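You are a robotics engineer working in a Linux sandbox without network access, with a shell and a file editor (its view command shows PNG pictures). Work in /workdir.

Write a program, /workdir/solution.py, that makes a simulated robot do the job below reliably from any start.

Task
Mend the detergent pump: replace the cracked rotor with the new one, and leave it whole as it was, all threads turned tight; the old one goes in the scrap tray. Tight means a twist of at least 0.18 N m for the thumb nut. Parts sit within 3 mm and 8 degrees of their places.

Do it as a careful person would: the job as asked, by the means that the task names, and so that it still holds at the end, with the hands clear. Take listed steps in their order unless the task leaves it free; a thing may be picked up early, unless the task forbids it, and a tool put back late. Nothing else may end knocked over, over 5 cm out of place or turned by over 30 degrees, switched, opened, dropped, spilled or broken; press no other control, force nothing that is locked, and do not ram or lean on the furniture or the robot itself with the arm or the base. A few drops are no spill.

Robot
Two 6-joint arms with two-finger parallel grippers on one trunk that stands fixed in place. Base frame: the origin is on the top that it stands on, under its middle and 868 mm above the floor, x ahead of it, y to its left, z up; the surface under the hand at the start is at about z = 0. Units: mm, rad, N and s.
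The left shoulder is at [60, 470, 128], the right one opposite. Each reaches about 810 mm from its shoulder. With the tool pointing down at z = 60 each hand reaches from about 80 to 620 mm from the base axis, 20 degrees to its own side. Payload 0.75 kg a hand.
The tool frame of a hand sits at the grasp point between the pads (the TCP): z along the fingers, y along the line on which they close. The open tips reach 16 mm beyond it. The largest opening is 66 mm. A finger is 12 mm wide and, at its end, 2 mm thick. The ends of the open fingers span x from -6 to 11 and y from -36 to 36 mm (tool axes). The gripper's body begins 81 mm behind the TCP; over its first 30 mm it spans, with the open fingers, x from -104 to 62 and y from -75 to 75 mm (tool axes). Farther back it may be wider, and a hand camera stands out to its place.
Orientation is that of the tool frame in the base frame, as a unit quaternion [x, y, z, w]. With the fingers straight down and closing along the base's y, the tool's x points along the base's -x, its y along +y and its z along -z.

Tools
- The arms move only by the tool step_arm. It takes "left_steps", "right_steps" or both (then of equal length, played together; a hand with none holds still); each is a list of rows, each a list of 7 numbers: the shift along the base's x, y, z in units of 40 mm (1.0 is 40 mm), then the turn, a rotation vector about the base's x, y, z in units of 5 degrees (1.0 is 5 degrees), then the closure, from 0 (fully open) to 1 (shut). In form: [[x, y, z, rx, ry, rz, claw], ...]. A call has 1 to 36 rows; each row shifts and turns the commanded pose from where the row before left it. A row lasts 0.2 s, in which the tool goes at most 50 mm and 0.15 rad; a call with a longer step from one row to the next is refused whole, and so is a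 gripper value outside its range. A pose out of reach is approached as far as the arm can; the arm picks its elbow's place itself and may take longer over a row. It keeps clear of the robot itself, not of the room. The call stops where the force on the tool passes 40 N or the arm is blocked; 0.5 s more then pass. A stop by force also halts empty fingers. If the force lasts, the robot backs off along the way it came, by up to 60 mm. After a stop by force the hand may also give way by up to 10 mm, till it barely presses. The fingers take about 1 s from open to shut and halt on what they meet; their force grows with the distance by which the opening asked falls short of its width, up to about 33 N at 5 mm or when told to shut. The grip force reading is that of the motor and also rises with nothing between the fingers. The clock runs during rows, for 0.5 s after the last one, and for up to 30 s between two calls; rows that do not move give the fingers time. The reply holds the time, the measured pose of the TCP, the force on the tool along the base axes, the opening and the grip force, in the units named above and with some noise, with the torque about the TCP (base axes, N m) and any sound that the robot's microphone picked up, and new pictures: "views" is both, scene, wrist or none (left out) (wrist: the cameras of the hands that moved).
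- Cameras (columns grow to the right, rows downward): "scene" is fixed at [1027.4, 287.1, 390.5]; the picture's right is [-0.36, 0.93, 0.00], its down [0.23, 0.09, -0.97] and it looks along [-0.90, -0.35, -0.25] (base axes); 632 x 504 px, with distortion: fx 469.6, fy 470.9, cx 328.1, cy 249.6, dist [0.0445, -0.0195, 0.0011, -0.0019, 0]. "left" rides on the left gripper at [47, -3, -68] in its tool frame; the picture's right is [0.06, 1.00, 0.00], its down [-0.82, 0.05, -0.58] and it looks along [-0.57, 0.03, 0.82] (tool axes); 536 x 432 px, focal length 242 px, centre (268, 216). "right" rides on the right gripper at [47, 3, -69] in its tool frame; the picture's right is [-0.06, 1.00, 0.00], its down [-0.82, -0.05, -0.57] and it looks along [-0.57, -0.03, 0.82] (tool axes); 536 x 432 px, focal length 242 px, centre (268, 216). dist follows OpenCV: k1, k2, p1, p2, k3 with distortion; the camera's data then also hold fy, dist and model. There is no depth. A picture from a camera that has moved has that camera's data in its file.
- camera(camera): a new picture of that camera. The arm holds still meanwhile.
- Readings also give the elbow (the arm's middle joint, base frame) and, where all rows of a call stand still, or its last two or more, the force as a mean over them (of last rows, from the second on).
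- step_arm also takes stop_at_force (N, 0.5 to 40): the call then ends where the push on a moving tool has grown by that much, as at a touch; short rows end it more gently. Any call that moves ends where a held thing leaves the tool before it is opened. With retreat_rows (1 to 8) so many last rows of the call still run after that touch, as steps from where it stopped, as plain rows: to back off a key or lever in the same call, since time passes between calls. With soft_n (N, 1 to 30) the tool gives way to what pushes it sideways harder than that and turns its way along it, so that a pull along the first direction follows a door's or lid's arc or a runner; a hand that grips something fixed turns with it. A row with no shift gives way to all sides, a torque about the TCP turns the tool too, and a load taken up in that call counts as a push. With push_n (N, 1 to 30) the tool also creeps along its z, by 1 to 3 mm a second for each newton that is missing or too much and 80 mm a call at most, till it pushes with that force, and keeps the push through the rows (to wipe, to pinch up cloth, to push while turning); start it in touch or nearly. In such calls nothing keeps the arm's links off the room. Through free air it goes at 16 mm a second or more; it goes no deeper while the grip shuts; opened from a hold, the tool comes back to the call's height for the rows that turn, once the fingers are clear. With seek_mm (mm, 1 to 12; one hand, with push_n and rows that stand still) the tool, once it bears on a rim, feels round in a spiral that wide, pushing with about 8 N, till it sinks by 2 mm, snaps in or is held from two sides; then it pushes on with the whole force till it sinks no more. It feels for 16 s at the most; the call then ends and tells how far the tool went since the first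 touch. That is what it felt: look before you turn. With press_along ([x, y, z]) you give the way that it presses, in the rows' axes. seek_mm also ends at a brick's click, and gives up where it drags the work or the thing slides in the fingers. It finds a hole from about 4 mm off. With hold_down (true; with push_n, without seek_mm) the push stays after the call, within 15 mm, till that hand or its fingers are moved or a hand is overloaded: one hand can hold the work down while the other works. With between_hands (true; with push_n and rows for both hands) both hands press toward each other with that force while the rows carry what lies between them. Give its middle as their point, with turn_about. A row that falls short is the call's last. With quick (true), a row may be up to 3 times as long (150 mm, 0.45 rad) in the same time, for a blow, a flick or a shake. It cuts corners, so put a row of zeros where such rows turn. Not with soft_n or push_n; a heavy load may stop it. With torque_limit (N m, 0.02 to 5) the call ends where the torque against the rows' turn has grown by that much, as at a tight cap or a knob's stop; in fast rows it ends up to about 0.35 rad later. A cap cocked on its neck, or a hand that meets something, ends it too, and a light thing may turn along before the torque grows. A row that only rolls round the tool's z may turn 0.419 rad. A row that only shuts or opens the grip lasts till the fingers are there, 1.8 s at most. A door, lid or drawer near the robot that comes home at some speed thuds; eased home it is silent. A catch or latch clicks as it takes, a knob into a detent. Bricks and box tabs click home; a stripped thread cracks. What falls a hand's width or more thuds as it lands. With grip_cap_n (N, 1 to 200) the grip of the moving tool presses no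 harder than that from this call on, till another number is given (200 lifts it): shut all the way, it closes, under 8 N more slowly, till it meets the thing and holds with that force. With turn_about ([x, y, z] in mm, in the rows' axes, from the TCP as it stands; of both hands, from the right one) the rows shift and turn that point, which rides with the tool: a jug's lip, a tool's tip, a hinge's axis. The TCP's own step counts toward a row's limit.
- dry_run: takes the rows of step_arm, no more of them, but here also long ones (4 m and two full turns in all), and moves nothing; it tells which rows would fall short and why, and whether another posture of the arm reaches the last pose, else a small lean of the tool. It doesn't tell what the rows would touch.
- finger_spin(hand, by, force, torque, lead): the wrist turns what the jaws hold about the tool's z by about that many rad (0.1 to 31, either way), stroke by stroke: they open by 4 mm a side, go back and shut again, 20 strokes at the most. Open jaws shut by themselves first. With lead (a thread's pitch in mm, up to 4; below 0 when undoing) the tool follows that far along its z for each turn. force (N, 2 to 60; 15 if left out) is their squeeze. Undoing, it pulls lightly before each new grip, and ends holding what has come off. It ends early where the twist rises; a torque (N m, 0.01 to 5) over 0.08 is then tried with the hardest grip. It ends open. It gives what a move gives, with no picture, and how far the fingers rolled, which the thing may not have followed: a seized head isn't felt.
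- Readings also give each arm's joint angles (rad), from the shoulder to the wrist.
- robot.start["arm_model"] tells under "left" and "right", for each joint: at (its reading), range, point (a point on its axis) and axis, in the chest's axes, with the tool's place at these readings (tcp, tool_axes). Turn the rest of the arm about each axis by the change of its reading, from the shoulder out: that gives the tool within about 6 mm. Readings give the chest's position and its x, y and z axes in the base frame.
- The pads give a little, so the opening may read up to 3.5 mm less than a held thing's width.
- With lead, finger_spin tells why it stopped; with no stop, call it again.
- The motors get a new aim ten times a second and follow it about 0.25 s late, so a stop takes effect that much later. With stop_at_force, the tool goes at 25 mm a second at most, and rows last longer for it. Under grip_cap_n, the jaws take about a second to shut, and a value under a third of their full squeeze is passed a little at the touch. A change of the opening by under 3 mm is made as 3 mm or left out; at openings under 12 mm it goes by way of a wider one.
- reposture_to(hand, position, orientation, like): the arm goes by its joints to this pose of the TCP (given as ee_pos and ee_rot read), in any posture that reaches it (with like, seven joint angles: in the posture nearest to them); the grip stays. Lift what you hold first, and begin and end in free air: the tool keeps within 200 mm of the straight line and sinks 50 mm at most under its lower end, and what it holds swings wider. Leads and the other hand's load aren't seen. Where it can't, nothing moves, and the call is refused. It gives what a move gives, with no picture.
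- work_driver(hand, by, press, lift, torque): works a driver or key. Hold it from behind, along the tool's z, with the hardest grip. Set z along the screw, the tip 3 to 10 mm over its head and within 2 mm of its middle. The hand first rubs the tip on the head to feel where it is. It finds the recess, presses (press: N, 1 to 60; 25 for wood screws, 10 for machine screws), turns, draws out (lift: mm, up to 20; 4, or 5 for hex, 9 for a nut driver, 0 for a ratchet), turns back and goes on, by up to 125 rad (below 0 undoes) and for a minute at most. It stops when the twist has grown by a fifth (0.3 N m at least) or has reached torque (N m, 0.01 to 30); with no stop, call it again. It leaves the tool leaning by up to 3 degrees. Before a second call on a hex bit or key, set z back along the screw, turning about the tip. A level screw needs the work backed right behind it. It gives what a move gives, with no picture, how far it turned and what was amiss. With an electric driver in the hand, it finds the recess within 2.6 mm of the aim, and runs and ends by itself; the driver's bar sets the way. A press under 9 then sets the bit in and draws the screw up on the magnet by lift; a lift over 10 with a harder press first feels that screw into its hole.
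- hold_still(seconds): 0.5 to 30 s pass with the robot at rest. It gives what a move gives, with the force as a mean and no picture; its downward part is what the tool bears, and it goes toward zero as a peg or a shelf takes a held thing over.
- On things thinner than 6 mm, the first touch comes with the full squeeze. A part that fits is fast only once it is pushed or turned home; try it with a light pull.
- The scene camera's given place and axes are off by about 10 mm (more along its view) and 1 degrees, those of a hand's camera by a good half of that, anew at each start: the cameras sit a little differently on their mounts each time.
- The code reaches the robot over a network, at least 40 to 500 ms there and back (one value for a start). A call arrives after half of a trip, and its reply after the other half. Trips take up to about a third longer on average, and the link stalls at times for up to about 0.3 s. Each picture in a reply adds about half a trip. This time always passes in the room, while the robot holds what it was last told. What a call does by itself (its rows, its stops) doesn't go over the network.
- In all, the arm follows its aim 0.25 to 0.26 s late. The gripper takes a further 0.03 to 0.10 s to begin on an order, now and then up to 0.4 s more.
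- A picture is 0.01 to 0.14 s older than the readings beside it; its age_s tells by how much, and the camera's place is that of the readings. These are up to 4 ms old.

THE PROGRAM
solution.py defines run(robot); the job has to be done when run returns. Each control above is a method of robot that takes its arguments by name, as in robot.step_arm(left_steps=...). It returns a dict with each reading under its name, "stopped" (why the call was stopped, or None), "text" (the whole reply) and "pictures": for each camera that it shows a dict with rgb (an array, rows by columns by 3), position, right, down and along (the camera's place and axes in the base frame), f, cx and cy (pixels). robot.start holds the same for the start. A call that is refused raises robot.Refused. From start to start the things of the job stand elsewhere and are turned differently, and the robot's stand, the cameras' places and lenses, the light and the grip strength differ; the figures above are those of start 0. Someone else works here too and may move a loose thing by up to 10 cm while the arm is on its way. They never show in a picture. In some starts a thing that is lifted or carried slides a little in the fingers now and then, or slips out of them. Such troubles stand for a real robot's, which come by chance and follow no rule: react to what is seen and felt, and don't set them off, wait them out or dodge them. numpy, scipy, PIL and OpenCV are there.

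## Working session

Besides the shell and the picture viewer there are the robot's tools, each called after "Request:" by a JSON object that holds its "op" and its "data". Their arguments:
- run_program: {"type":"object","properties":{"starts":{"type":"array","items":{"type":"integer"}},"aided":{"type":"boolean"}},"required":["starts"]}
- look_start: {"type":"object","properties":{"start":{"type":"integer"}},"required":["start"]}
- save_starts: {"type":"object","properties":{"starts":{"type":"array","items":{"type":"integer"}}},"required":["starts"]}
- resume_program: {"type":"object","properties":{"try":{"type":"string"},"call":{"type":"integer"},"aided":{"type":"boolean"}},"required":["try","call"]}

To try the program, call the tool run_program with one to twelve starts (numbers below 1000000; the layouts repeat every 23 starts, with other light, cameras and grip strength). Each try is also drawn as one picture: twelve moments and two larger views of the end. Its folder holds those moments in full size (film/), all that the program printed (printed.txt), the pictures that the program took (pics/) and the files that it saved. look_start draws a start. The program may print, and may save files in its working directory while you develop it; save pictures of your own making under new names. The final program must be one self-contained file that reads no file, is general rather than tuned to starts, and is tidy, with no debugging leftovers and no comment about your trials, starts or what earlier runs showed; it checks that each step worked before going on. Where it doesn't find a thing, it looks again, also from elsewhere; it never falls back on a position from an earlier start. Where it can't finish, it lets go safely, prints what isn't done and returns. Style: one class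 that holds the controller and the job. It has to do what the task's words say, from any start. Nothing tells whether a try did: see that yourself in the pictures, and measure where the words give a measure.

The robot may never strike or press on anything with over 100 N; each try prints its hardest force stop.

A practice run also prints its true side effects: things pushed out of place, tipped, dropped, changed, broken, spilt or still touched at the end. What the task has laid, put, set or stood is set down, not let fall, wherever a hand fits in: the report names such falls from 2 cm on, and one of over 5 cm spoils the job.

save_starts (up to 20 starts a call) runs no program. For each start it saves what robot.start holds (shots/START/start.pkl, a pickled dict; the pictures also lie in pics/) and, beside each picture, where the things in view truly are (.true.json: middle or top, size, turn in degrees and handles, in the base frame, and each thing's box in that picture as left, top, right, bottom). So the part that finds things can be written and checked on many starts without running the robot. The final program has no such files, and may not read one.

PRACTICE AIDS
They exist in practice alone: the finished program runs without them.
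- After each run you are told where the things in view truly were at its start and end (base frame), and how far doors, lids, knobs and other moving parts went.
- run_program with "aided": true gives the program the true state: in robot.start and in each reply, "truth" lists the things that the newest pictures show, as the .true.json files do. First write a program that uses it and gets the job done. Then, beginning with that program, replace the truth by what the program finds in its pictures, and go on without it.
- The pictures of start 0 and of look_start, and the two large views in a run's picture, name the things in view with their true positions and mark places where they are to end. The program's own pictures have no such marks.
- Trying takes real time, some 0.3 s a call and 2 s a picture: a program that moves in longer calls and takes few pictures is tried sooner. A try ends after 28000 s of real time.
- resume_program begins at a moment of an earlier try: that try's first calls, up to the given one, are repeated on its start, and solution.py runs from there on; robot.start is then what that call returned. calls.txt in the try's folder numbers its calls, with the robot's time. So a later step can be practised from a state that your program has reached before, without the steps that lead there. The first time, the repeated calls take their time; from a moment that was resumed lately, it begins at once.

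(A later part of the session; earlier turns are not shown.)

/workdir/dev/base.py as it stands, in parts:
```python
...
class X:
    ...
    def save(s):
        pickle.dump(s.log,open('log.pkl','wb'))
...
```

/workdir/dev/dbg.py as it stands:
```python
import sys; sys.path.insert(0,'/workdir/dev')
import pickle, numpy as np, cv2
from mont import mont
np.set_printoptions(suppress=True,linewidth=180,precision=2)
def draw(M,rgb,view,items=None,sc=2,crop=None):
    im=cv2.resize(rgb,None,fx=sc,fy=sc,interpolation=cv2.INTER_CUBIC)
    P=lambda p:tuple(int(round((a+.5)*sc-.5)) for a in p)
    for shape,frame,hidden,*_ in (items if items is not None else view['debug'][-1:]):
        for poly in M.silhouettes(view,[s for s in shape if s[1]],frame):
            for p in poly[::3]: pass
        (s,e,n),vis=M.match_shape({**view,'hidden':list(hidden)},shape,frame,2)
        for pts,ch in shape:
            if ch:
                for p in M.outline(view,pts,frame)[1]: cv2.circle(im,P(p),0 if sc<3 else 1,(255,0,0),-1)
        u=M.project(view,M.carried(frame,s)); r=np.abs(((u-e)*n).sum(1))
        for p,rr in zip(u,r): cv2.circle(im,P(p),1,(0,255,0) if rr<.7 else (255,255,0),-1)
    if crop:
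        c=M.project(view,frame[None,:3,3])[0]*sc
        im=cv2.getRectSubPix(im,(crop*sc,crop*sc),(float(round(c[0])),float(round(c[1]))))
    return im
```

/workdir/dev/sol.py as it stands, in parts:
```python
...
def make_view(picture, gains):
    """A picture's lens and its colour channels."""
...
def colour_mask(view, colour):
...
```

```bash
cd /workdir && sed -n 860,1290p dev/job.py; cat dev/build.py
```

```text
        name, self.held = self.held, None
        self.set_fingers(opening_for(name, self.hold))

    def pick_up(self, name):
        """Takes a loose thing, looking again on the way down; tells whether it hangs straight and firm."""
        hold = self.best_hold(name, self.locate(name))
        if hold is None or sum(apart(self.loose[name], other) < 30 for other in self.vain) > 3:
            self.vain = []
            self.drag_clear(name)
            raise RuntimeError(f'the {name} lay too close to something else')
        self.vain.append(self.loose[name] @ inverse(hold))
        self.set_fingers(opening_for(name, hold))
        clear = 24 - np.median(solid(name, hold)[:, 2]) + THINGS[name]['size'][2] / 2
        for back in (45, clear, clear, clear):
            target = self.loose[name] @ inverse(hold) @ pose((0, 0, -back))
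            if back == clear:
                self.move(target, tolerance=2.5)
            else:
                self.travel(self.within_reach(target), tolerance=2.5)
            if not self.remeasure(self.look(), name):
                self.lose(name, self.loose[name])
                raise RuntimeError(f'the {name} has been moved')
            if back == clear and np.linalg.norm((inverse(target) @ self.loose[name] @ inverse(hold))[:2, 3]) < 2.5:
                break
        self.grip(name, self.loose[name], hold)
        self.vain = []
        del self.loose[name]
        self.rise(20)
        seen = self.look()['hold seen']
        return seen and self.hold[2, 2] < -np.cos(0.2) and self.hold[2, 3] < hold_on(name)[2, 3] + 4

    def take(self, name):
        """Picks a thing up so that it hangs straight under the hand; if need be, stands it upright first."""
        for _ in range(6):
            place = self.loose[name]
            spot = None if self.is_aside(name) else self.free_spot(name)
            if self.pick_up(name):
                return
            self.note('regrasp', name, self.hold[:3, 2], self.hold[:3, 3])  #D
            below = pose((*middle(name, self.hand() @ self.hold)[:2, 3], 0), (0, 0, heading(place)))
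            if spot is None:
                spot = below if self.hold[2, 2] < -np.cos(0.2) and apart(below, place) < 15 else self.free_spot(name)
            self.set_down(spot)
        raise RuntimeError(f'the {name} could not be taken straight')

    def is_aside(self, name):
        """Whether a thing stands upright on the table."""
        place = self.loose[name]
        return tilt(place) < 0.05 and place[2, 3] < 8 and not self.in_tray(place, 0)

    def in_tray(self, place, margin):
        return bool((np.abs((inverse(self.loose['tray']) @ place)[:2, 3]) < (50 - margin, 40 - margin)).all())

    def put_aside(self, name):
        """Sees to it that a part that has come off the pump stands on the table."""
        if not self.is_aside(name):
            spot = self.free_spot(name)
            self.pick_up(name)
            self.set_down(spot)

    def suited(self, places):
        """Of places for the held thing, each with a weight for what speaks against it, the one that suits best."""
        def merit(option):
            against, place = option
            target = place @ inverse(self.hold)
            room = min(self.room_for(target, opening_for(self.held, self.hold), boxes), 15)
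            if room < 4:
                return room - 100
            return room - against - abs(self.joints_for(target)[5] - self.joints[5])

        boxes = self.obstacles()
        return max(places, key=merit)[1]

    def resting_place(self, spot):
        """The held thing's frame when it is down on a spot, as upright as the hand's lean allows."""
        name, places = self.held, []
        lean = np.clip(lean_of(self.hold[:3, 2]), LEANS[0], LEANS[-1]) if abs(self.hold[1, 2]) < 0.7 else 0
        turns = (0, np.pi) if name == 'cover' and abs(lean) < 0.2 else np.arange(12) * np.pi / 6
        for share in (1, 0.6, 0) if abs(lean) > 0.2 else (1,):
            hand = pose(turn=(0, np.pi + share * lean, 0))
            hand = pose(turn=(0, 0, -heading(hand @ self.hold))) @ hand
            lowest = np.vstack([solid(name, hand @ self.hold), carried(hand, FINGERTIPS)])[:, 2].min()
            lying = pose((*-middle(name, hand @ self.hold)[:2, 3], -lowest)) @ hand @ self.hold
            places += [(40 * (1 - share), spot @ pose(turn=(0, 0, turn)) @ lying) for turn in turns]
        return self.suited(places)

    def set_down(self, spot, in_tray=False):
        name, place = self.held, self.resting_place(spot)
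        self.note('set down', name, self.show(place), 'tilt', np.degrees(tilt(place)), 'hand lean', lean_of((place @ inverse(self.hold))[2, :3]))  #D
        self.travel(raised(place @ inverse(self.hold), 35))
        view = self.look()
        if in_tray and not (self.remeasure(view, 'tray') and self.in_tray(place, 28)):
            return self.set_down(self.locate('tray') @ pose((0, 0, TRAY_FLOOR)))
        self.move(raised(place @ inverse(self.hold), 9), tolerance=2.5, pace=10)
        sure = self.look()['hold seen'] and tilt(place) < 0.2 and self.hold[2, 2] < -np.cos(0.2)
        if self.touch(raised(place @ inverse(self.hold), -1 if sure else -5), depth=0.5) > (6 if sure else 14):
            raise RuntimeError(f'something lies under the {name}')
        self.touch(self.hand())
        self.loose[name] = pose((*place[:2, 3], spot[2, 3]), (0, 0, heading(place)))
        self.lost = None if sure else name
        self.release()
        self.rise(40)
        if self.lost:
            self.find_lost()

    def line_up(self, place, height):
        """Brings the held thing exactly over a place on the pump."""
        self.travel(raised(place @ inverse(self.hold), height + 22))
        self.look()
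        for _ in range(4):
            self.move(raised(place @ inverse(self.hold), height), tolerance=0.8, pace=8, tries=4)
            self.look()
            miss = gap(self.hand() @ self.hold, raised(place, height))
            self.note('  lined up', miss[:3], np.degrees(miss[3:]))  #D
            if np.linalg.norm(miss * (1, 1, 0.2, 20, 20, 20)) < 1:
                break

    def insert(self, place, height, slack):
        """Lowers the held thing from a height onto its seat, feeling for the fit where it catches."""
        target = place @ inverse(self.hold)
        left = height
        while left > slack:
            step = max(left - 5, -0.5)
            now = step + self.touch(raised(target, step), depth=1)
            for depth, size in ((5, 1.5), (7, 3)):
                if now > max(left - 3, slack):
                    now += self.wiggle(raised(target, now), depth, size)
            stalled, left = now > left - 1, now
            if stalled and left > slack + 2.5:
                raise RuntimeError(f'the {self.held} does not go home')
            if stalled:
                break
        self.touch(raised(target, left), depth=4)
        self.touch(self.hand())

    # ------------------------------------------------------------ the thumb nuts

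    def nut_seat(self, nut, height=0):
        return self.pump(STUDS[nut], NUT_SEAT + height)

    def over_nut(self, nut, height, roll):
        """The hand's pose for a nut that stands at a height over its seat, with the last joint at roll."""
        return self.rolled(self.nut_seat(nut, height) @ inverse(hold_on(nut)), roll)

    def approach_nut(self, nut, roll):
        self.set_fingers(opening_for(nut, hold_on(nut)))
        self.travel(self.over_nut(nut, 28, roll), tolerance=3)
        self.look()

    def measure_nut(self, nut):
        """Looks how far the nut on a stud stands above its seat."""
        guess = self.nut_seat(nut, self.nuts_on[nut])
        place, good, share = self.measure([self.look()], nut, guess, (0.4, 0.4, 3, 0.003, 0.003, 1e-3), (8, 5, 3, 2))
        self.note('    measure', nut, self.show(place), good, share)  #D
        if good < 20 or share < 0.55:
            self.lose(nut, guess)
            raise RuntimeError(f'the {nut} is not on its stud')
        self.nuts_on[nut] = place[2, 3] - NUT_SEAT

    def grip_nut(self, nut, roll, force=200):
        self.move(self.over_nut(nut, self.nuts_on[nut], roll), tolerance=3.5)
        self.measure_nut(nut)
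        hold = hold_on(nut)
        self.grip(nut, self.over_nut(nut, self.nuts_on[nut], roll) @ hold, hold, force, tolerance=1.6)
        self.note('  nut', nut, 'height', self.nuts_on[nut], self.hold[:3, 3])  #D

    def turn_nut(self, angle, depth=0.0, pace=0.41, **options):
        """Turns the held nut along its thread, pressing it by depth; tells whether it went all the way."""
        before = self.joints[5]
        if depth:
            self.drive(self.rest + self.pressing(depth))
        axis = self.forward(self.command)[0] @ self.hold
        off_axis, aslant = np.linalg.norm(self.hold[:2, 3]), np.linalg.norm(self.hold[:2, 2])
        count = int(abs(angle) / min(pace, 1.7 / (off_axis + 0.1), 0.045 / (aslant + 0.01))) + 1
        through = self.follow([axis @ pose((0, 0, PITCH * part / (2 * np.pi)), (0, 0, part)) @ inverse(self.hold)
                               for part in np.linspace(0, angle, count + 1)[1:]], **options)
        if through:
            self.rest = self.command - self.pressing(depth)
        self.nuts_on[self.held] += PITCH * (self.joints[5] - before) / (2 * np.pi)
        self.note('  turned', self.joints[5] - before, 'of', angle, 'T', self.reading['left_ft_torque'], 'F', self.reading['left_contact_force'], 'w', self.reading['left_width'], self.show(self.hand()))  #D
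        return through

    def nut_is_free(self):
        """Tries the held nut with a light pull."""
        rest, height = self.rest, self.hand()[2, 3]
        self.drive(rest + self.pressing(-11), pace=5)
        self.drive(self.command)
        self.note('  pull: rise', self.hand()[2, 3] - height, 'F', self.reading['left_contact_force'])  #D
        if self.hand()[2, 3] > height + 2.5 or self.reading['left_contact_force'][2] > -4:
            self.rest = self.command
            del self.nuts_on[self.held]
            self.arm_drop()  #D
            return True
        self.drive(rest, pace=5)
        return False

    def remove_nut(self, nut):
        if nut not in self.nuts_on:
            return self.put_aside(nut)
        spot = self.free_spot(nut)
        self.approach_nut(nut, -ROLL_RANGE)
        for _ in range(14):
            self.grip_nut(nut, -ROLL_RANGE)
            self.turn_nut(2 * ROLL_RANGE)
            if self.nuts_on[nut] > 4.5 and self.nut_is_free():
                return self.set_down(spot)
            self.release()
        raise RuntimeError(f'the {nut} does not come off')

    def start_nut(self, nut):
        """Sets a nut on its stud and turns it till its thread has taken."""
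        self.take(nut)
        self.hold = self.hold @ pose(turn=(0, 0, -heading(inverse(hold_on(nut)) @ self.hold)))
        for _ in range(3):
            place = self.over_nut(nut, 6.5, ROLL_RANGE) @ hold_on(nut)
            self.line_up(place, 6)
            self.insert(place, 6, slack=1.1)
            self.nuts_on[nut] = (self.hand() @ self.hold)[2, 3] - NUT_SEAT
            self.turn_nut(-2 * ROLL_RANGE, depth=5, torque_limit=0.2)
            if not self.nut_is_free():
                return self.release()
        raise RuntimeError(f'the {nut} does not take the thread')

    def tighten(self, nut):
        """Turns a nut on in small steps with the hardest grip; returns the twist that it bore."""
        friction = max(0.06, np.median(self.idle_twists or [0]))
        self.grip_nut(nut, 0)
        twist = 0
        for _ in range(14):
            self.turn_nut(-0.05)
            twist = max(twist, self.reading['left_ft_torque'][2] - friction)
            if twist > WELL_TIGHT:
                break
        self.release()
        self.note('tightened', nut, twist, 'friction', friction)  #D
        return twist

    def fit_nut(self, nut):
        if nut in self.nuts_on:
            self.approach_nut(nut, ROLL_RANGE)
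        else:
            self.start_nut(nut)
        twist = 0
        for _ in range(12):
            self.grip_nut(nut, ROLL_RANGE, 25)
            near_seat = self.nuts_on[nut] < NEARLY_DOWN
            free = self.turn_nut(-2 * ROLL_RANGE, 3, 0.2 if near_seat else 0.41, torque_limit=0.16)
            if free and not near_seat:
                self.idle_twists.append(self.reading['left_ft_torque'][2])
            self.release()
            twist = 0 if free else self.tighten(nut)
            if twist > TIGHT:
                break
        self.measure_nut(nut)
        self.note('final nut height', self.nuts_on[nut])  #D
        if self.nuts_on[nut] > NEARLY_DOWN:
            self.remove_nut(nut)
            raise RuntimeError(f'the {nut} did not go down to the cover')
        if twist <= TIGHT:
            raise RuntimeError(f'the {nut} does not get tight')
        self.rise(30)
        print(f'The {nut} is tight at {twist:.2f} N m.')

    # ------------------------------------------------------------ the cover and the rotors

    def lift_off(self, name, place):
        """Takes a part straight up off the pump."""
        hold = min((hold_on(name, turn) for turn in (0, np.pi)),
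                   key=lambda hold: abs(self.joints_for(place @ inverse(hold))[5]))
        self.set_fingers(opening_for(name, hold))
        self.travel(raised(place @ inverse(hold), 50))
        self.look()
        self.move(raised(place @ inverse(hold), 22), tolerance=1.5)
        self.look()
        self.grip(name, place, hold)
        self.has_cover &= name != 'cover'
        self.rotor = None if name == self.rotor else self.rotor
        for step in (6, 13, 24):
            self.touch(raised(place @ inverse(hold), step), pace=5)

    def remove_cover(self):
        if not self.has_cover:
            return self.put_aside('cover')
        spot = self.free_spot('cover')
        self.lift_off('cover', self.pump(z=COVER_SEAT))
        self.set_down(spot)

    def is_scrapped(self):
        """Looks whether the cracked rotor lies in the tray."""
        view = self.look_from(self.viewpoint(self.locate('tray'), 150))
        return any(self.in_tray(patch, 4) for patch in self.patches(view, 'old rotor'))

    def scrap_rotor(self):
        if self.rotor == 'old rotor':
            self.locate('tray')
            self.lift_off('old rotor', self.pump(z=ROTOR_SEAT))
        elif self.failures > 4 and self.is_scrapped():
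            return
        else:
            self.take('old rotor')
        self.set_down(self.loose['tray'] @ pose((0, 0, TRAY_FLOOR)), in_tray=True)
        if not self.is_scrapped():
            raise RuntimeError('the cracked rotor is not in the tray')

    def check_tray(self):
        if not self.is_scrapped():
            self.scrap_rotor()

    def fit_part(self, name, seat, height, reversed_against):
        """Takes a part, lowers it from a height onto its seat on the pump, lets go and checks how it sits."""
        self.take(name)
        place = self.suited([(0, seat), (reversed_against, seat @ pose(turn=(0, 0, np.pi)))])
        self.line_up(place, height)
        self.insert(place, height, slack=2.5)
        self.rotor, self.has_cover = 'new rotor', name == 'cover'
        try:
            self.release()
            self.rise(25)
            found, good, share = self.measure([self.look()], name, place, (1, 1, 3, 0.02, 0.02, 0.1), (10, 6, 3, 2))
            miss = gap(found, place)
            self.note('seated', name, self.show(found), good, share)  #D
            if good < 20 or share < 0.4 or np.linalg.norm(miss[:3]) > 2.8 or np.linalg.norm(miss[3:]) > 0.12:
                raise RuntimeError(f'the {name} does not sit in its place')
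        except (RuntimeError, self.robot.Refused):
            self.lose(name, place)
            raise

    def fit_rotor(self):
        self.fit_part('new rotor', self.pump(z=ROTOR_SEAT), 16, reversed_against=0)

    def fit_cover(self):
        self.fit_part('cover', self.pump(z=COVER_SEAT), 22, reversed_against=20)

    # ------------------------------------------------------------ the job

    def clear_hand(self):
        """Lifts the hand clear, and sets down what it still holds."""
        if self.held in self.nuts_on:
            self.release()
        elif self.held and not self.holds():
            self.lose(self.held, self.hand() @ self.hold)
            self.release()
        elif not self.held and self.claw == 1:
            self.set_fingers(min(self.reading['left_width'] + 14, FULL_OPENING))
        self.rise(self.cruise_level(self.hand()) + 10 - self.hand()[2, 3])
        if self.held:
            self.set_down(self.free_spot(self.held))

    def give_up(self):
        """Empties the hand, if need be by lowering what it holds onto whatever is below, and lifts it clear."""
        try:
            self.clear_hand()
        except (RuntimeError, self.robot.Refused):
            with suppress(RuntimeError, self.robot.Refused):
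                for _ in range(30 if self.held else 0):
                    if self.touch(raised(self.hand(), -8)) > 5:
                        break
            with suppress(RuntimeError, self.robot.Refused):
                if self.held:
                    self.release()
                self.rise(40)

    def attempt(self, step, *arguments):
        """Runs a step till it works; returns None then, else why it failed the last time."""
        reason = None
        for failures in range(TRIES):
            self.failures = failures
            try:
                if reason:
                    self.clear_hand()
                if self.lost:
                    self.find_lost()
                self.snap()  #D
                self.note('STEP', step.__name__, *arguments)  #D
                step(*arguments)
                return None
            except (RuntimeError, self.robot.Refused) as error:
                reason = str(error)
                self.note('FAILED', step.__name__, reason)  #D
                if reason != 'dropped': print(f"{len(self.log)} {step.__name__}: {reason.replace('the arm was stopped: stopped in row ', '').replace('(left hand)', '')[:40]}")  #D
                print(f'A try failed: {reason}')  #R
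        return reason

    def withdraw(self):
        self.travel(self.viewpoint(self.pump(), 220))
        self.look()  #D

    def work(self, first=0):  #D
    def work(self):  #R
        steps = [('find the pump', self.survey),
                 ('find the tray', self.locate, 'tray'),
                 ('find the new rotor', self.locate, 'new rotor'),
                 ('take off the first nut', self.remove_nut, 'first nut'),
                 ('take off the second nut', self.remove_nut, 'second nut'),
                 ('take off the cover', self.remove_cover),
                 ('put the cracked rotor in the tray', self.scrap_rotor),
                 ('fit the new rotor', self.fit_rotor),
                 ('fit the cover', self.fit_cover),
                 ('tighten the first nut', self.fit_nut, 'first nut'),
                 ('tighten the second nut', self.fit_nut, 'second nut'),
                 ('check that the cracked rotor is still in the tray', self.check_tray),
                 ('lift the hand clear', self.withdraw)]
        for index, (_, *step) in enumerate(steps):
            if index < first: continue  #D
            self.step_index = index  #D
            reason = self.attempt(*step)
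            if reason:
                self.give_up()
                print(f"Not done: step {index}: {reason}"); return  #D
                print(f"Not done: {'; '.join(words for words, *_ in steps[index:])} ({reason}).")
                return
        print('The pump is mended, and the cracked rotor lies in the tray.')


DROP, MAX_DROPS, SEED = 0.0, 8, 0  #D
def run(robot):
    import pickle, base64  #D
    RESUME = None  #D
    if RESUME:  #D
        job = PumpRepair.__new__(PumpRepair)  #D
        job.__dict__.update(pickle.loads(base64.b64decode(RESUME)), robot=robot, reading=robot.start, log=[], snaps={})  #D
    else:  #D
        job = PumpRepair(robot)  #D
    try:  #D
        job.work(getattr(job, 'step_index', 0))  #D
    except Exception:  #D
        import traceback; job.note(traceback.format_exc()); print(traceback.format_exc().strip().split('\n')[-1])  #D
    pickle.dump(dict(log=job.log, snaps=job.snaps, start={k: v for k, v in robot.start.items() if k != 'pictures'}, mount=job.given_mount, gains=job.gains), open('log.pkl', 'wb'))  #D
    PumpRepair(robot).work()  #R
"""build.py [final] | build.py resume RUN CALL [code-file]"""
import sys,re,pickle,base64
final=len(sys.argv)>1 and sys.argv[1]=='final'
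out=[]
for l in (open('/workdir/dev/vis.py').read()+open('/workdir/dev/job.py').read()).split('\n'):
    if l.endswith('#D'):
        if not final: out.append(l)
    elif l.endswith('#R'):
        if final: out.append(l[:-2].rstrip())
    else: out.append(l)
s='\n'.join(out)
import os
if os.environ.get('DROP'): s=s.replace('DROP, MAX_DROPS, SEED = 0.0, 8, 0','DROP, MAX_DROPS, SEED = '+os.environ['DROP'])
if final:
    s=re.sub(r'\n\n\n(    [#d])',r'\n\n\1',s)
else: open('/workdir/dev/sol.py','w').write(s)
if len(sys.argv)>1 and sys.argv[1]=='resume':
    snap=pickle.load(open(f'/workdir/runs/{sys.argv[2]}/log.pkl','rb'))['snaps'][int(sys.argv[3])]
    s=s.replace("RESUME = None","RESUME = "+repr(base64.b64encode(pickle.dumps(snap))))
    if len(sys.argv)>4:
        code=''.join('        '+l+'\n' for l in open(sys.argv[4]).read().split('\n'))
        s=s.replace("        job.work(getattr(job, 'step_index', 0))  #D\n",code)
open('/workdir/solution.py','w').write(s)
```

```bash
cd /workdir && cp dev/final_a.py solution.py && ls runs | tail -40 && ls shots | wc -l && ls shots | tr '\n' ' ' && ls dev && cat dev/v21.py && cat dev/rep.py | head -60
```

```text
018_start1
019_start16
019_start17
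019_start2
019_start4
019_start5
019_start6
019_start7
019_start9
020_start11
020_start13
020_start19
020_start4
020_start5
020_start9
021_start0
022_start100
022_start101
022_start102
022_start103
022_start104
022_start105
022_start106
022_start107
022_start108
022_start109
022_start110
022_start111
023_start104
024_start104
025_start104
026_start104
027_start30
027_start32
027_start34
027_start36
027_start38
027_start40
027_start42
027_start44
25
0 1 10 11 12 13 14 15 16 17 18 19 2 20 21 22 23 24 3 4 5 6 7 8 9 a1.py
ba.pkl
base.py
build.py
c1.txt
c2.txt
dbg.py
e1.py
e2.py
e3.py
e4.py
e5.py
e6.py
eng.py
ev.sh
f1.py
f2.py
final_a.py
fing.py
g1.py
g2.py
g3.py
g4.py
g5.py
geo.py
h1.py
job.py
job_v1.py
job_v2.py
job_v3.py
kin.py
kin_core.py
last.sh
m.png
m2.png
mont.py
poses4.pkl
r1.py
r2.py
r3.py
r4.py
r5.py
r6.py
rep.py
shapes.py
sol.py
t1.py
t2.py
t3.py
v1.py
v10.py
v11.py
v12.py
v13.py
v14.py
v15.py
v16.py
v17.py
v18.py
v19.py
v2.py
v20.py
v21.py
v3.py
v4.py
v5.py
v6.py
v7.py
v8.py
v9.py
vis.py
vis_v1.py
vis_v2.py
vis_v3.py
zoom.py
import glob,json,numpy as np,os,sys,cv2
from PIL import Image
run,a,b=sys.argv[1],int(sys.argv[2]),int(sys.argv[3]); ims=[]
for f in sorted(glob.glob(f'/workdir/runs/{run}/pics/*_left.json')):
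    n=int(os.path.basename(f).split('_')[0])
    if not a<=n<=b: continue
    j=json.load(open(f)); im=cv2.resize(np.array(Image.open(f[:-4]+'png').convert('RGB')),(268,216),interpolation=cv2.INTER_AREA)
    cv2.putText(im,f"{n} {np.round(j['position']).astype(int)}",(2,210),0,0.45,(255,255,0),1); ims.append(im)
while len(ims)%6: ims.append(np.zeros_like(ims[0]))
Image.fromarray(np.vstack([np.hstack(ims[i:i+6]) for i in range(0,len(ims),6)])).save('/workdir/dev/m.png')
from dbg import *
import importlib, json, glob, os
import sol as M; from sol import *
from PIL import Image
class Run:
        s.path=path if path.startswith('/') else '/workdir/runs/'+path
        s.d=pickle.load(open(s.path+'/log.pkl','rb')); s.log=s.d['log']
        s.start=dict(s.d['start']); s.start['pictures']={'left':s.pic(0)} if os.path.exists(s.path+'/pics/000_left.json') else {}
        s.off=s.d.get('offset',0)
    def pic(s,n):
        if n: n=sorted(int(os.path.basename(f).split('_')[0]) for f in glob.glob(s.path+'/pics/*_left.json'))[s.shots().index(n)-len(s.shots())]
        j=json.load(open(f'{s.path}/pics/{n:03d}_left.json'))
        p={k:(np.array(v) if isinstance(v,list) else v) for k,v in j.items()}
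        p['rgb']=np.array(Image.open(f'{s.path}/pics/{n:03d}_left.png').convert('RGB')); return p
    def fresh(s):
        if 'snaps' not in s.d: return PumpRepair(s)
        import copy
        j=PumpRepair.__new__(PumpRepair); j.__dict__.update(copy.deepcopy(s.d['snaps'][min(s.d['snaps'])]),robot=s,log=[],snaps={}); return j
    def shots(s): return [i+1 for i,e in enumerate(s.log) if e['options'].get('views')]
    def looks(s): return [i+1 for i,e in enumerate(s.log) if 'state' in e]
    def job(s,n,after=False):
        e=s.log[n-1]; j=s.fresh(); j.note=lambda *a:None
        j.reading=dict(e); j.reading['pictures']={'left':s.pic(n)}
        j.state=e['state_after' if after and 'state_after' in e else 'state'].copy(); j.doubt=e['doubt'].copy(); j.gains=s.d['gains']
        j.rotor,j.has_cover,j.nuts_on=e['flags']; j.rotor='old rotor' if j.rotor is True else j.rotor; j.held,j.hold,j.loose=e['held'],e['hold'],e['loose']
        j.camera_known=j.pump_known=True; j.joints=j.solve(j.read_pose())
        v=make_view(j.reading['pictures']['left'],j.gains)
        v['hidden']=silhouettes(v,finger_shape(j.reading['left_width']),inverse(j.mount()))
        if j.held: v['hidden']+=silhouettes(v,THINGS[j.held]['shape'],inverse(j.mount())@j.hold)
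        v['camera']=j.hand()@j.mount()
        return j,v
    def truth(s,n=None):
        t=s.d['start'].get('truth') if n is None else s.log[n-1].get('truth')
        return t
```

```bash
cd /workdir && d=$(ls -d runs/027*34*); echo $d; grep -n "camera\|spot\|FAILED\|STEP" $d/notes.txt | head -120 | cut -c1-200
```

```text
runs/027_start34
1:   0    0.0 STEP survey
3:   2    2.8 camera [ 2.18 -3.83 -3.48] [ 0.11 -0.12  0.28] 0.96
4:   2    2.8 spot []
6:   4    5.9 camera [ 2.11 -3.99 -3.46] [ 0.06 -0.08  0.23] 0.97
7:   4    5.9 spot []
9:   6    8.9 camera [ 1.91 -4.28 -3.59] [0.02 0.05 0.08] 0.66
11:   8   13.1 camera [ 2.31 -3.9  -3.66] [ 0.05 -0.18  0.27] 0.86
12:   8   13.1 spot []
14:  10   16.1 camera [ 2.16 -4.15 -3.21] [ 0.07 -0.07  0.03] 0.56
16:  12   19.4 camera [ 2.05 -4.03 -3.52] [ 0.   -0.01  0.24] 0.93
17:  12   19.4 spot []
19:  14   23.1 camera [ 1.85 -4.02 -3.5 ] [0.09 0.09 0.16] 0.88
20:  14   23.1 spot []
22:  16   26.6 camera [-0.5  -1.63  0.9 ] [ 0.02 -0.02  0.  ] 0.5
24:  18   32.1 camera [-2.39 -5.93  6.19] [0.06 0.05 0.5 ] 0.33
25:  18   32.1 FAILED survey the pump was not found
26:  18   32.1 STEP survey
28:  20   35.8 camera [ 2.12 -3.86 -3.52] [ 0.1  -0.07  0.27] 0.93
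29:  20   35.8 spot []
31:  22   39.0 camera [ 2.09 -4.02 -3.43] [ 0.06 -0.07  0.2 ] 0.96
32:  22   39.0 spot []
34:  24   41.9 camera [ 1.81 -4.35 -3.59] [0.   0.09 0.02] 0.64
36:  26   46.1 camera [ 2.32 -3.93 -3.77] [ 0.01 -0.15  0.26] 0.86
37:  26   46.1 spot []
39:  28   49.0 camera [ 2.18 -4.19 -3.3 ] [ 0.05 -0.07  0.03] 0.59
41:  30   52.3 camera [ 2.1  -3.94 -3.51] [ 0.05 -0.05  0.27] 0.93
42:  30   52.3 spot [(29, 0.28), (28, 0.27), (34, 0.34), (26, 0.25), (74, 0.78), (74, 0.78), (74, 0.78), (74, 0.78), (63, 0.64), (36, 0.3), (35, 0.29), (38, 0.32)]
44:  32   56.8 camera [ 1.79 -4.05 -3.53] [0.1  0.13 0.14] 0.86
45:  32   56.8 spot []
47:  34   60.1 camera [-0.3  -1.61  1.04] [ 0.02 -0.01  0.02] 0.42
49:  36   65.6 camera [ 2.89 -3.71 -5.24] [ 0.14 -0.06 -0.03] 0.39
50:  36   65.6 FAILED survey the pump was not found
51:  36   65.6 STEP survey
53:  38   69.5 camera [ 2.15 -3.87 -3.51] [ 0.1  -0.09  0.26] 0.96
54:  38   69.5 spot []
56:  40   72.6 camera [ 2.07 -4.08 -3.46] [ 0.02 -0.06  0.2 ] 0.97
57:  40   72.6 spot []
59:  42   75.5 camera [  9.44 -11.22 -22.5 ] [ 0.38  0.19 -0.15] 0.66
61:  44   79.7 camera [ 2.21 -3.88 -3.55] [ 0.1  -0.13  0.24] 0.86
62:  44   79.7 spot []
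64:  46   82.6 camera [ 2.18 -4.13 -3.1 ] [ 0.14 -0.09 -0.01] 0.52
66:  48   85.9 camera [ 2.18 -3.95 -3.54] [ 0.02 -0.1   0.29] 0.95
67:  48   85.9 spot [(26, 0.25), (28, 0.28), (34, 0.35), (22, 0.21), (70, 0.74), (70, 0.74), (70, 0.74), (70, 0.74), (45, 0.43), (39, 0.33), (39, 0.33), (40, 0.33)]
69:  50   90.1 camera [ 1.78 -4.1  -3.54] [0.07 0.13 0.12] 0.85
70:  50   90.1 spot []
72:  52   93.6 camera [-0.32 -1.59  0.99] [0.02 0.03 0.04] 0.29
74:  54   99.2 camera [ 2.81 -3.7  -4.81] [ 0.18 -0.09 -0.  ] 0.36
75:  54   99.2 FAILED survey the pump was not found
76:  54   99.2 STEP survey
78:  56  103.1 camera [ 2.15 -3.9  -3.53] [ 0.06 -0.09  0.27] 0.93
79:  56  103.1 spot []
81:  58  106.2 camera [ 2.05 -4.02 -3.44] [ 0.06 -0.04  0.2 ] 0.99
82:  58  106.2 spot []
84:  60  109.1 camera [ 1.85 -4.32 -3.63] [0.03 0.07 0.03] 0.63
86:  62  113.2 camera [ 2.36 -3.9  -3.64] [ 0.04 -0.21  0.27] 0.85
87:  62  113.2 spot []
89:  64  116.1 camera [ 2.13 -3.95 -3.67] [-0.01 -0.02  0.29] 0.73
91:  66  119.3 camera [ 2.1  -3.99 -3.5 ] [ 0.01 -0.06  0.27] 0.93
92:  66  119.3 spot [(31, 0.31), (30, 0.3), (33, 0.34), (25, 0.25), (72, 0.77), (73, 0.77), (74, 0.78), (74, 0.78), (27, 0.27), (37, 0.31), (35, 0.29), (35, 0.29)]
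94:  68  123.6 camera [ 1.86 -4.   -3.5 ] [0.11 0.07 0.16] 0.85
95:  68  123.6 spot []
97:  70  126.9 camera [-0.31 -1.6   1.02] [ 0.02 -0.02  0.01] 0.41
99:  72  132.6 camera [ 1.05 -4.62 -0.98] [0.07 0.02 0.04] 0.12
100:  72  132.6 FAILED survey the pump was not found
101:  72  132.6 STEP survey
103:  74  136.3 camera [ 2.16 -3.85 -3.51] [ 0.1  -0.1   0.27] 0.95
104:  74  136.3 spot []
106:  76  139.4 camera [ 2.05 -4.08 -3.46] [ 0.03 -0.04  0.19] 0.99
107:  76  139.4 spot []
109:  78  142.4 camera [ 2.   -4.47 -3.79] [-0.03  0.04  0.04] 0.7
111:  80  146.6 camera [ 2.32 -3.91 -3.67] [ 0.02 -0.18  0.29] 0.86
112:  80  146.6 spot []
114:  82  149.5 camera [ 2.21 -4.13 -3.18] [ 0.12 -0.11  0.  ] 0.53
116:  84  152.8 camera [ 2.16 -3.96 -3.57] [ 0.02 -0.09  0.28] 0.96
117:  84  152.8 spot [(34, 0.32), (33, 0.32), (32, 0.33), (22, 0.21), (74, 0.79), (74, 0.8), (74, 0.79), (74, 0.79), (51, 0.49), (34, 0.28), (35, 0.29), (34, 0.29)]
119:  86  157.0 camera [ 1.82 -4.07 -3.53] [0.08 0.11 0.14] 0.84
120:  86  157.0 spot []
122:  88  160.4 camera [-0.77  3.73 -2.39] [-0.03 -0.01 -0.02] 0.46
124:  90  165.9 camera [ 0.74 -4.8  -0.12] [ 0.09 -0.09  0.06] 0.34
125:  90  165.9 FAILED survey the pump was not found
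126:  90  165.9 STEP survey
128:  92  169.8 camera [ 2.16 -3.89 -3.51] [ 0.08 -0.1   0.26] 0.96
129:  92  169.8 spot []
131:  94  173.1 camera [ 2.08 -4.02 -3.46] [ 0.05 -0.06  0.21] 0.97
132:  94  173.1 spot []
134:  96  176.0 camera [ 1.85 -4.32 -3.32] [-0.07  0.05  0.09] 0.6
136:  98  180.2 camera [ 2.17 -3.9  -3.58] [ 0.09 -0.08  0.23] 0.85
137:  98  180.2 spot []
139: 100  183.1 camera [ 2.14 -3.86 -3.64] [ 0.04 -0.04  0.3 ] 0.64
141: 102  186.4 camera [ 2.11 -3.99 -3.58] [-0.   -0.04  0.27] 0.97
142: 102  186.4 spot []
144: 104  190.1 camera [ 1.86 -4.02 -3.53] [0.11 0.08 0.15] 0.82
145: 104  190.1 spot []
147: 106  193.5 camera [-0.76  4.01 -2.51] [-0.02 -0.03 -0.03] 0.44
149: 108  199.2 camera [-1.49 -5.89  4.75] [ 0.03 -0.02  0.09] 0.33
150: 108  199.2 FAILED survey the pump was not found
151: 108  199.2 STEP survey
153: 110  203.1 camera [ 2.15 -3.9  -3.5 ] [ 0.09 -0.1   0.25] 0.96
154: 110  203.1 spot []
156: 112  206.2 camera [ 2.1  -4.08 -3.47] [ 0.03 -0.07  0.2 ] 0.97
157: 112  206.2 spot []
159: 114  209.1 camera [ 1.9  -4.4  -3.59] [-0.03  0.05  0.05] 0.6
161: 116  213.2 camera [ 2.27 -3.92 -3.62] [ 0.04 -0.16  0.26] 0.88
162: 116  213.2 spot []
164: 118  216.1 camera [ 2.17 -4.17 -3.19] [ 0.07 -0.1   0.02] 0.56
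166: 120  219.5 camera [ 2.14 -4.01 -3.61] [-0.02 -0.07  0.28] 0.96
167: 120  219.5 spot [(31, 0.28), (26, 0.24), (28, 0.28), (17, 0.16), (60, 0.59), (69, 0.73), (69, 0.73), (69, 0.73), (58, 0.57), (37, 0.31), (42, 0.34), (43, 0.35)]
169: 122  223.7 camera [ 1.82 -4.06 -3.5 ] [0.09 0.1  0.14] 0.84
170: 122  223.7 spot []
172: 124  227.0 camera [ 0.06 -1.94  0.22] [0.03 0.02 0.06] 0.28
174: 126  232.5 camera [ 2.71 -3.84 -4.5 ] [ 0.16 -0.13 -0.02] 0.38
175: 126  232.5 FAILED survey the pump was not found
176: 126  232.5 STEP survey
178: 128  236.5 camera [ 2.22 -3.84 -3.48] [ 0.12 -0.15  0.27] 0.93
179: 128  236.5 spot []
181: 130  239.6 camera [ 2.08 -4.06 -3.46] [ 0.03 -0.06  0.21] 0.99
182: 130  239.6 spot []
184: 132  242.5 camera [ 1.84 -4.36 -3.39] [-0.06  0.05  0.05] 0.64
186: 134  246.8 camera [ 2.25 -3.82 -3.54] [ 0.12 -0.15  0.26] 0.86
187: 134  246.8 spot []
```

```bash
cd /workdir/dev && cat > v22.py <<'EOF'
import sys; from rep import *
run=Run(sys.argv[1]); ims=[]
files=sorted(glob.glob(run.path+'/pics/*_left.png'),key=lambda f:int(os.path.basename(f).split('_')[0]))
for k in map(int,sys.argv[2:]):
    rgb=np.array(Image.open(files[k]).convert('RGB'))
    v=make_view(dict(rgb=rgb,f=242,cx=268,cy=216),run.d['gains'])
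    m=np.zeros_like(rgb); m[colour_mask(v,'blue')]=(0,0,255); m[colour_mask(v,'orange')]=(255,160,0)
    ims.append(np.vstack([rgb,m]))
Image.fromarray(np.hstack(ims)).save('/workdir/dev/m.png')
EOF
python3 v22.py 027_start34 1 3 6
```

```text
(no output)
```

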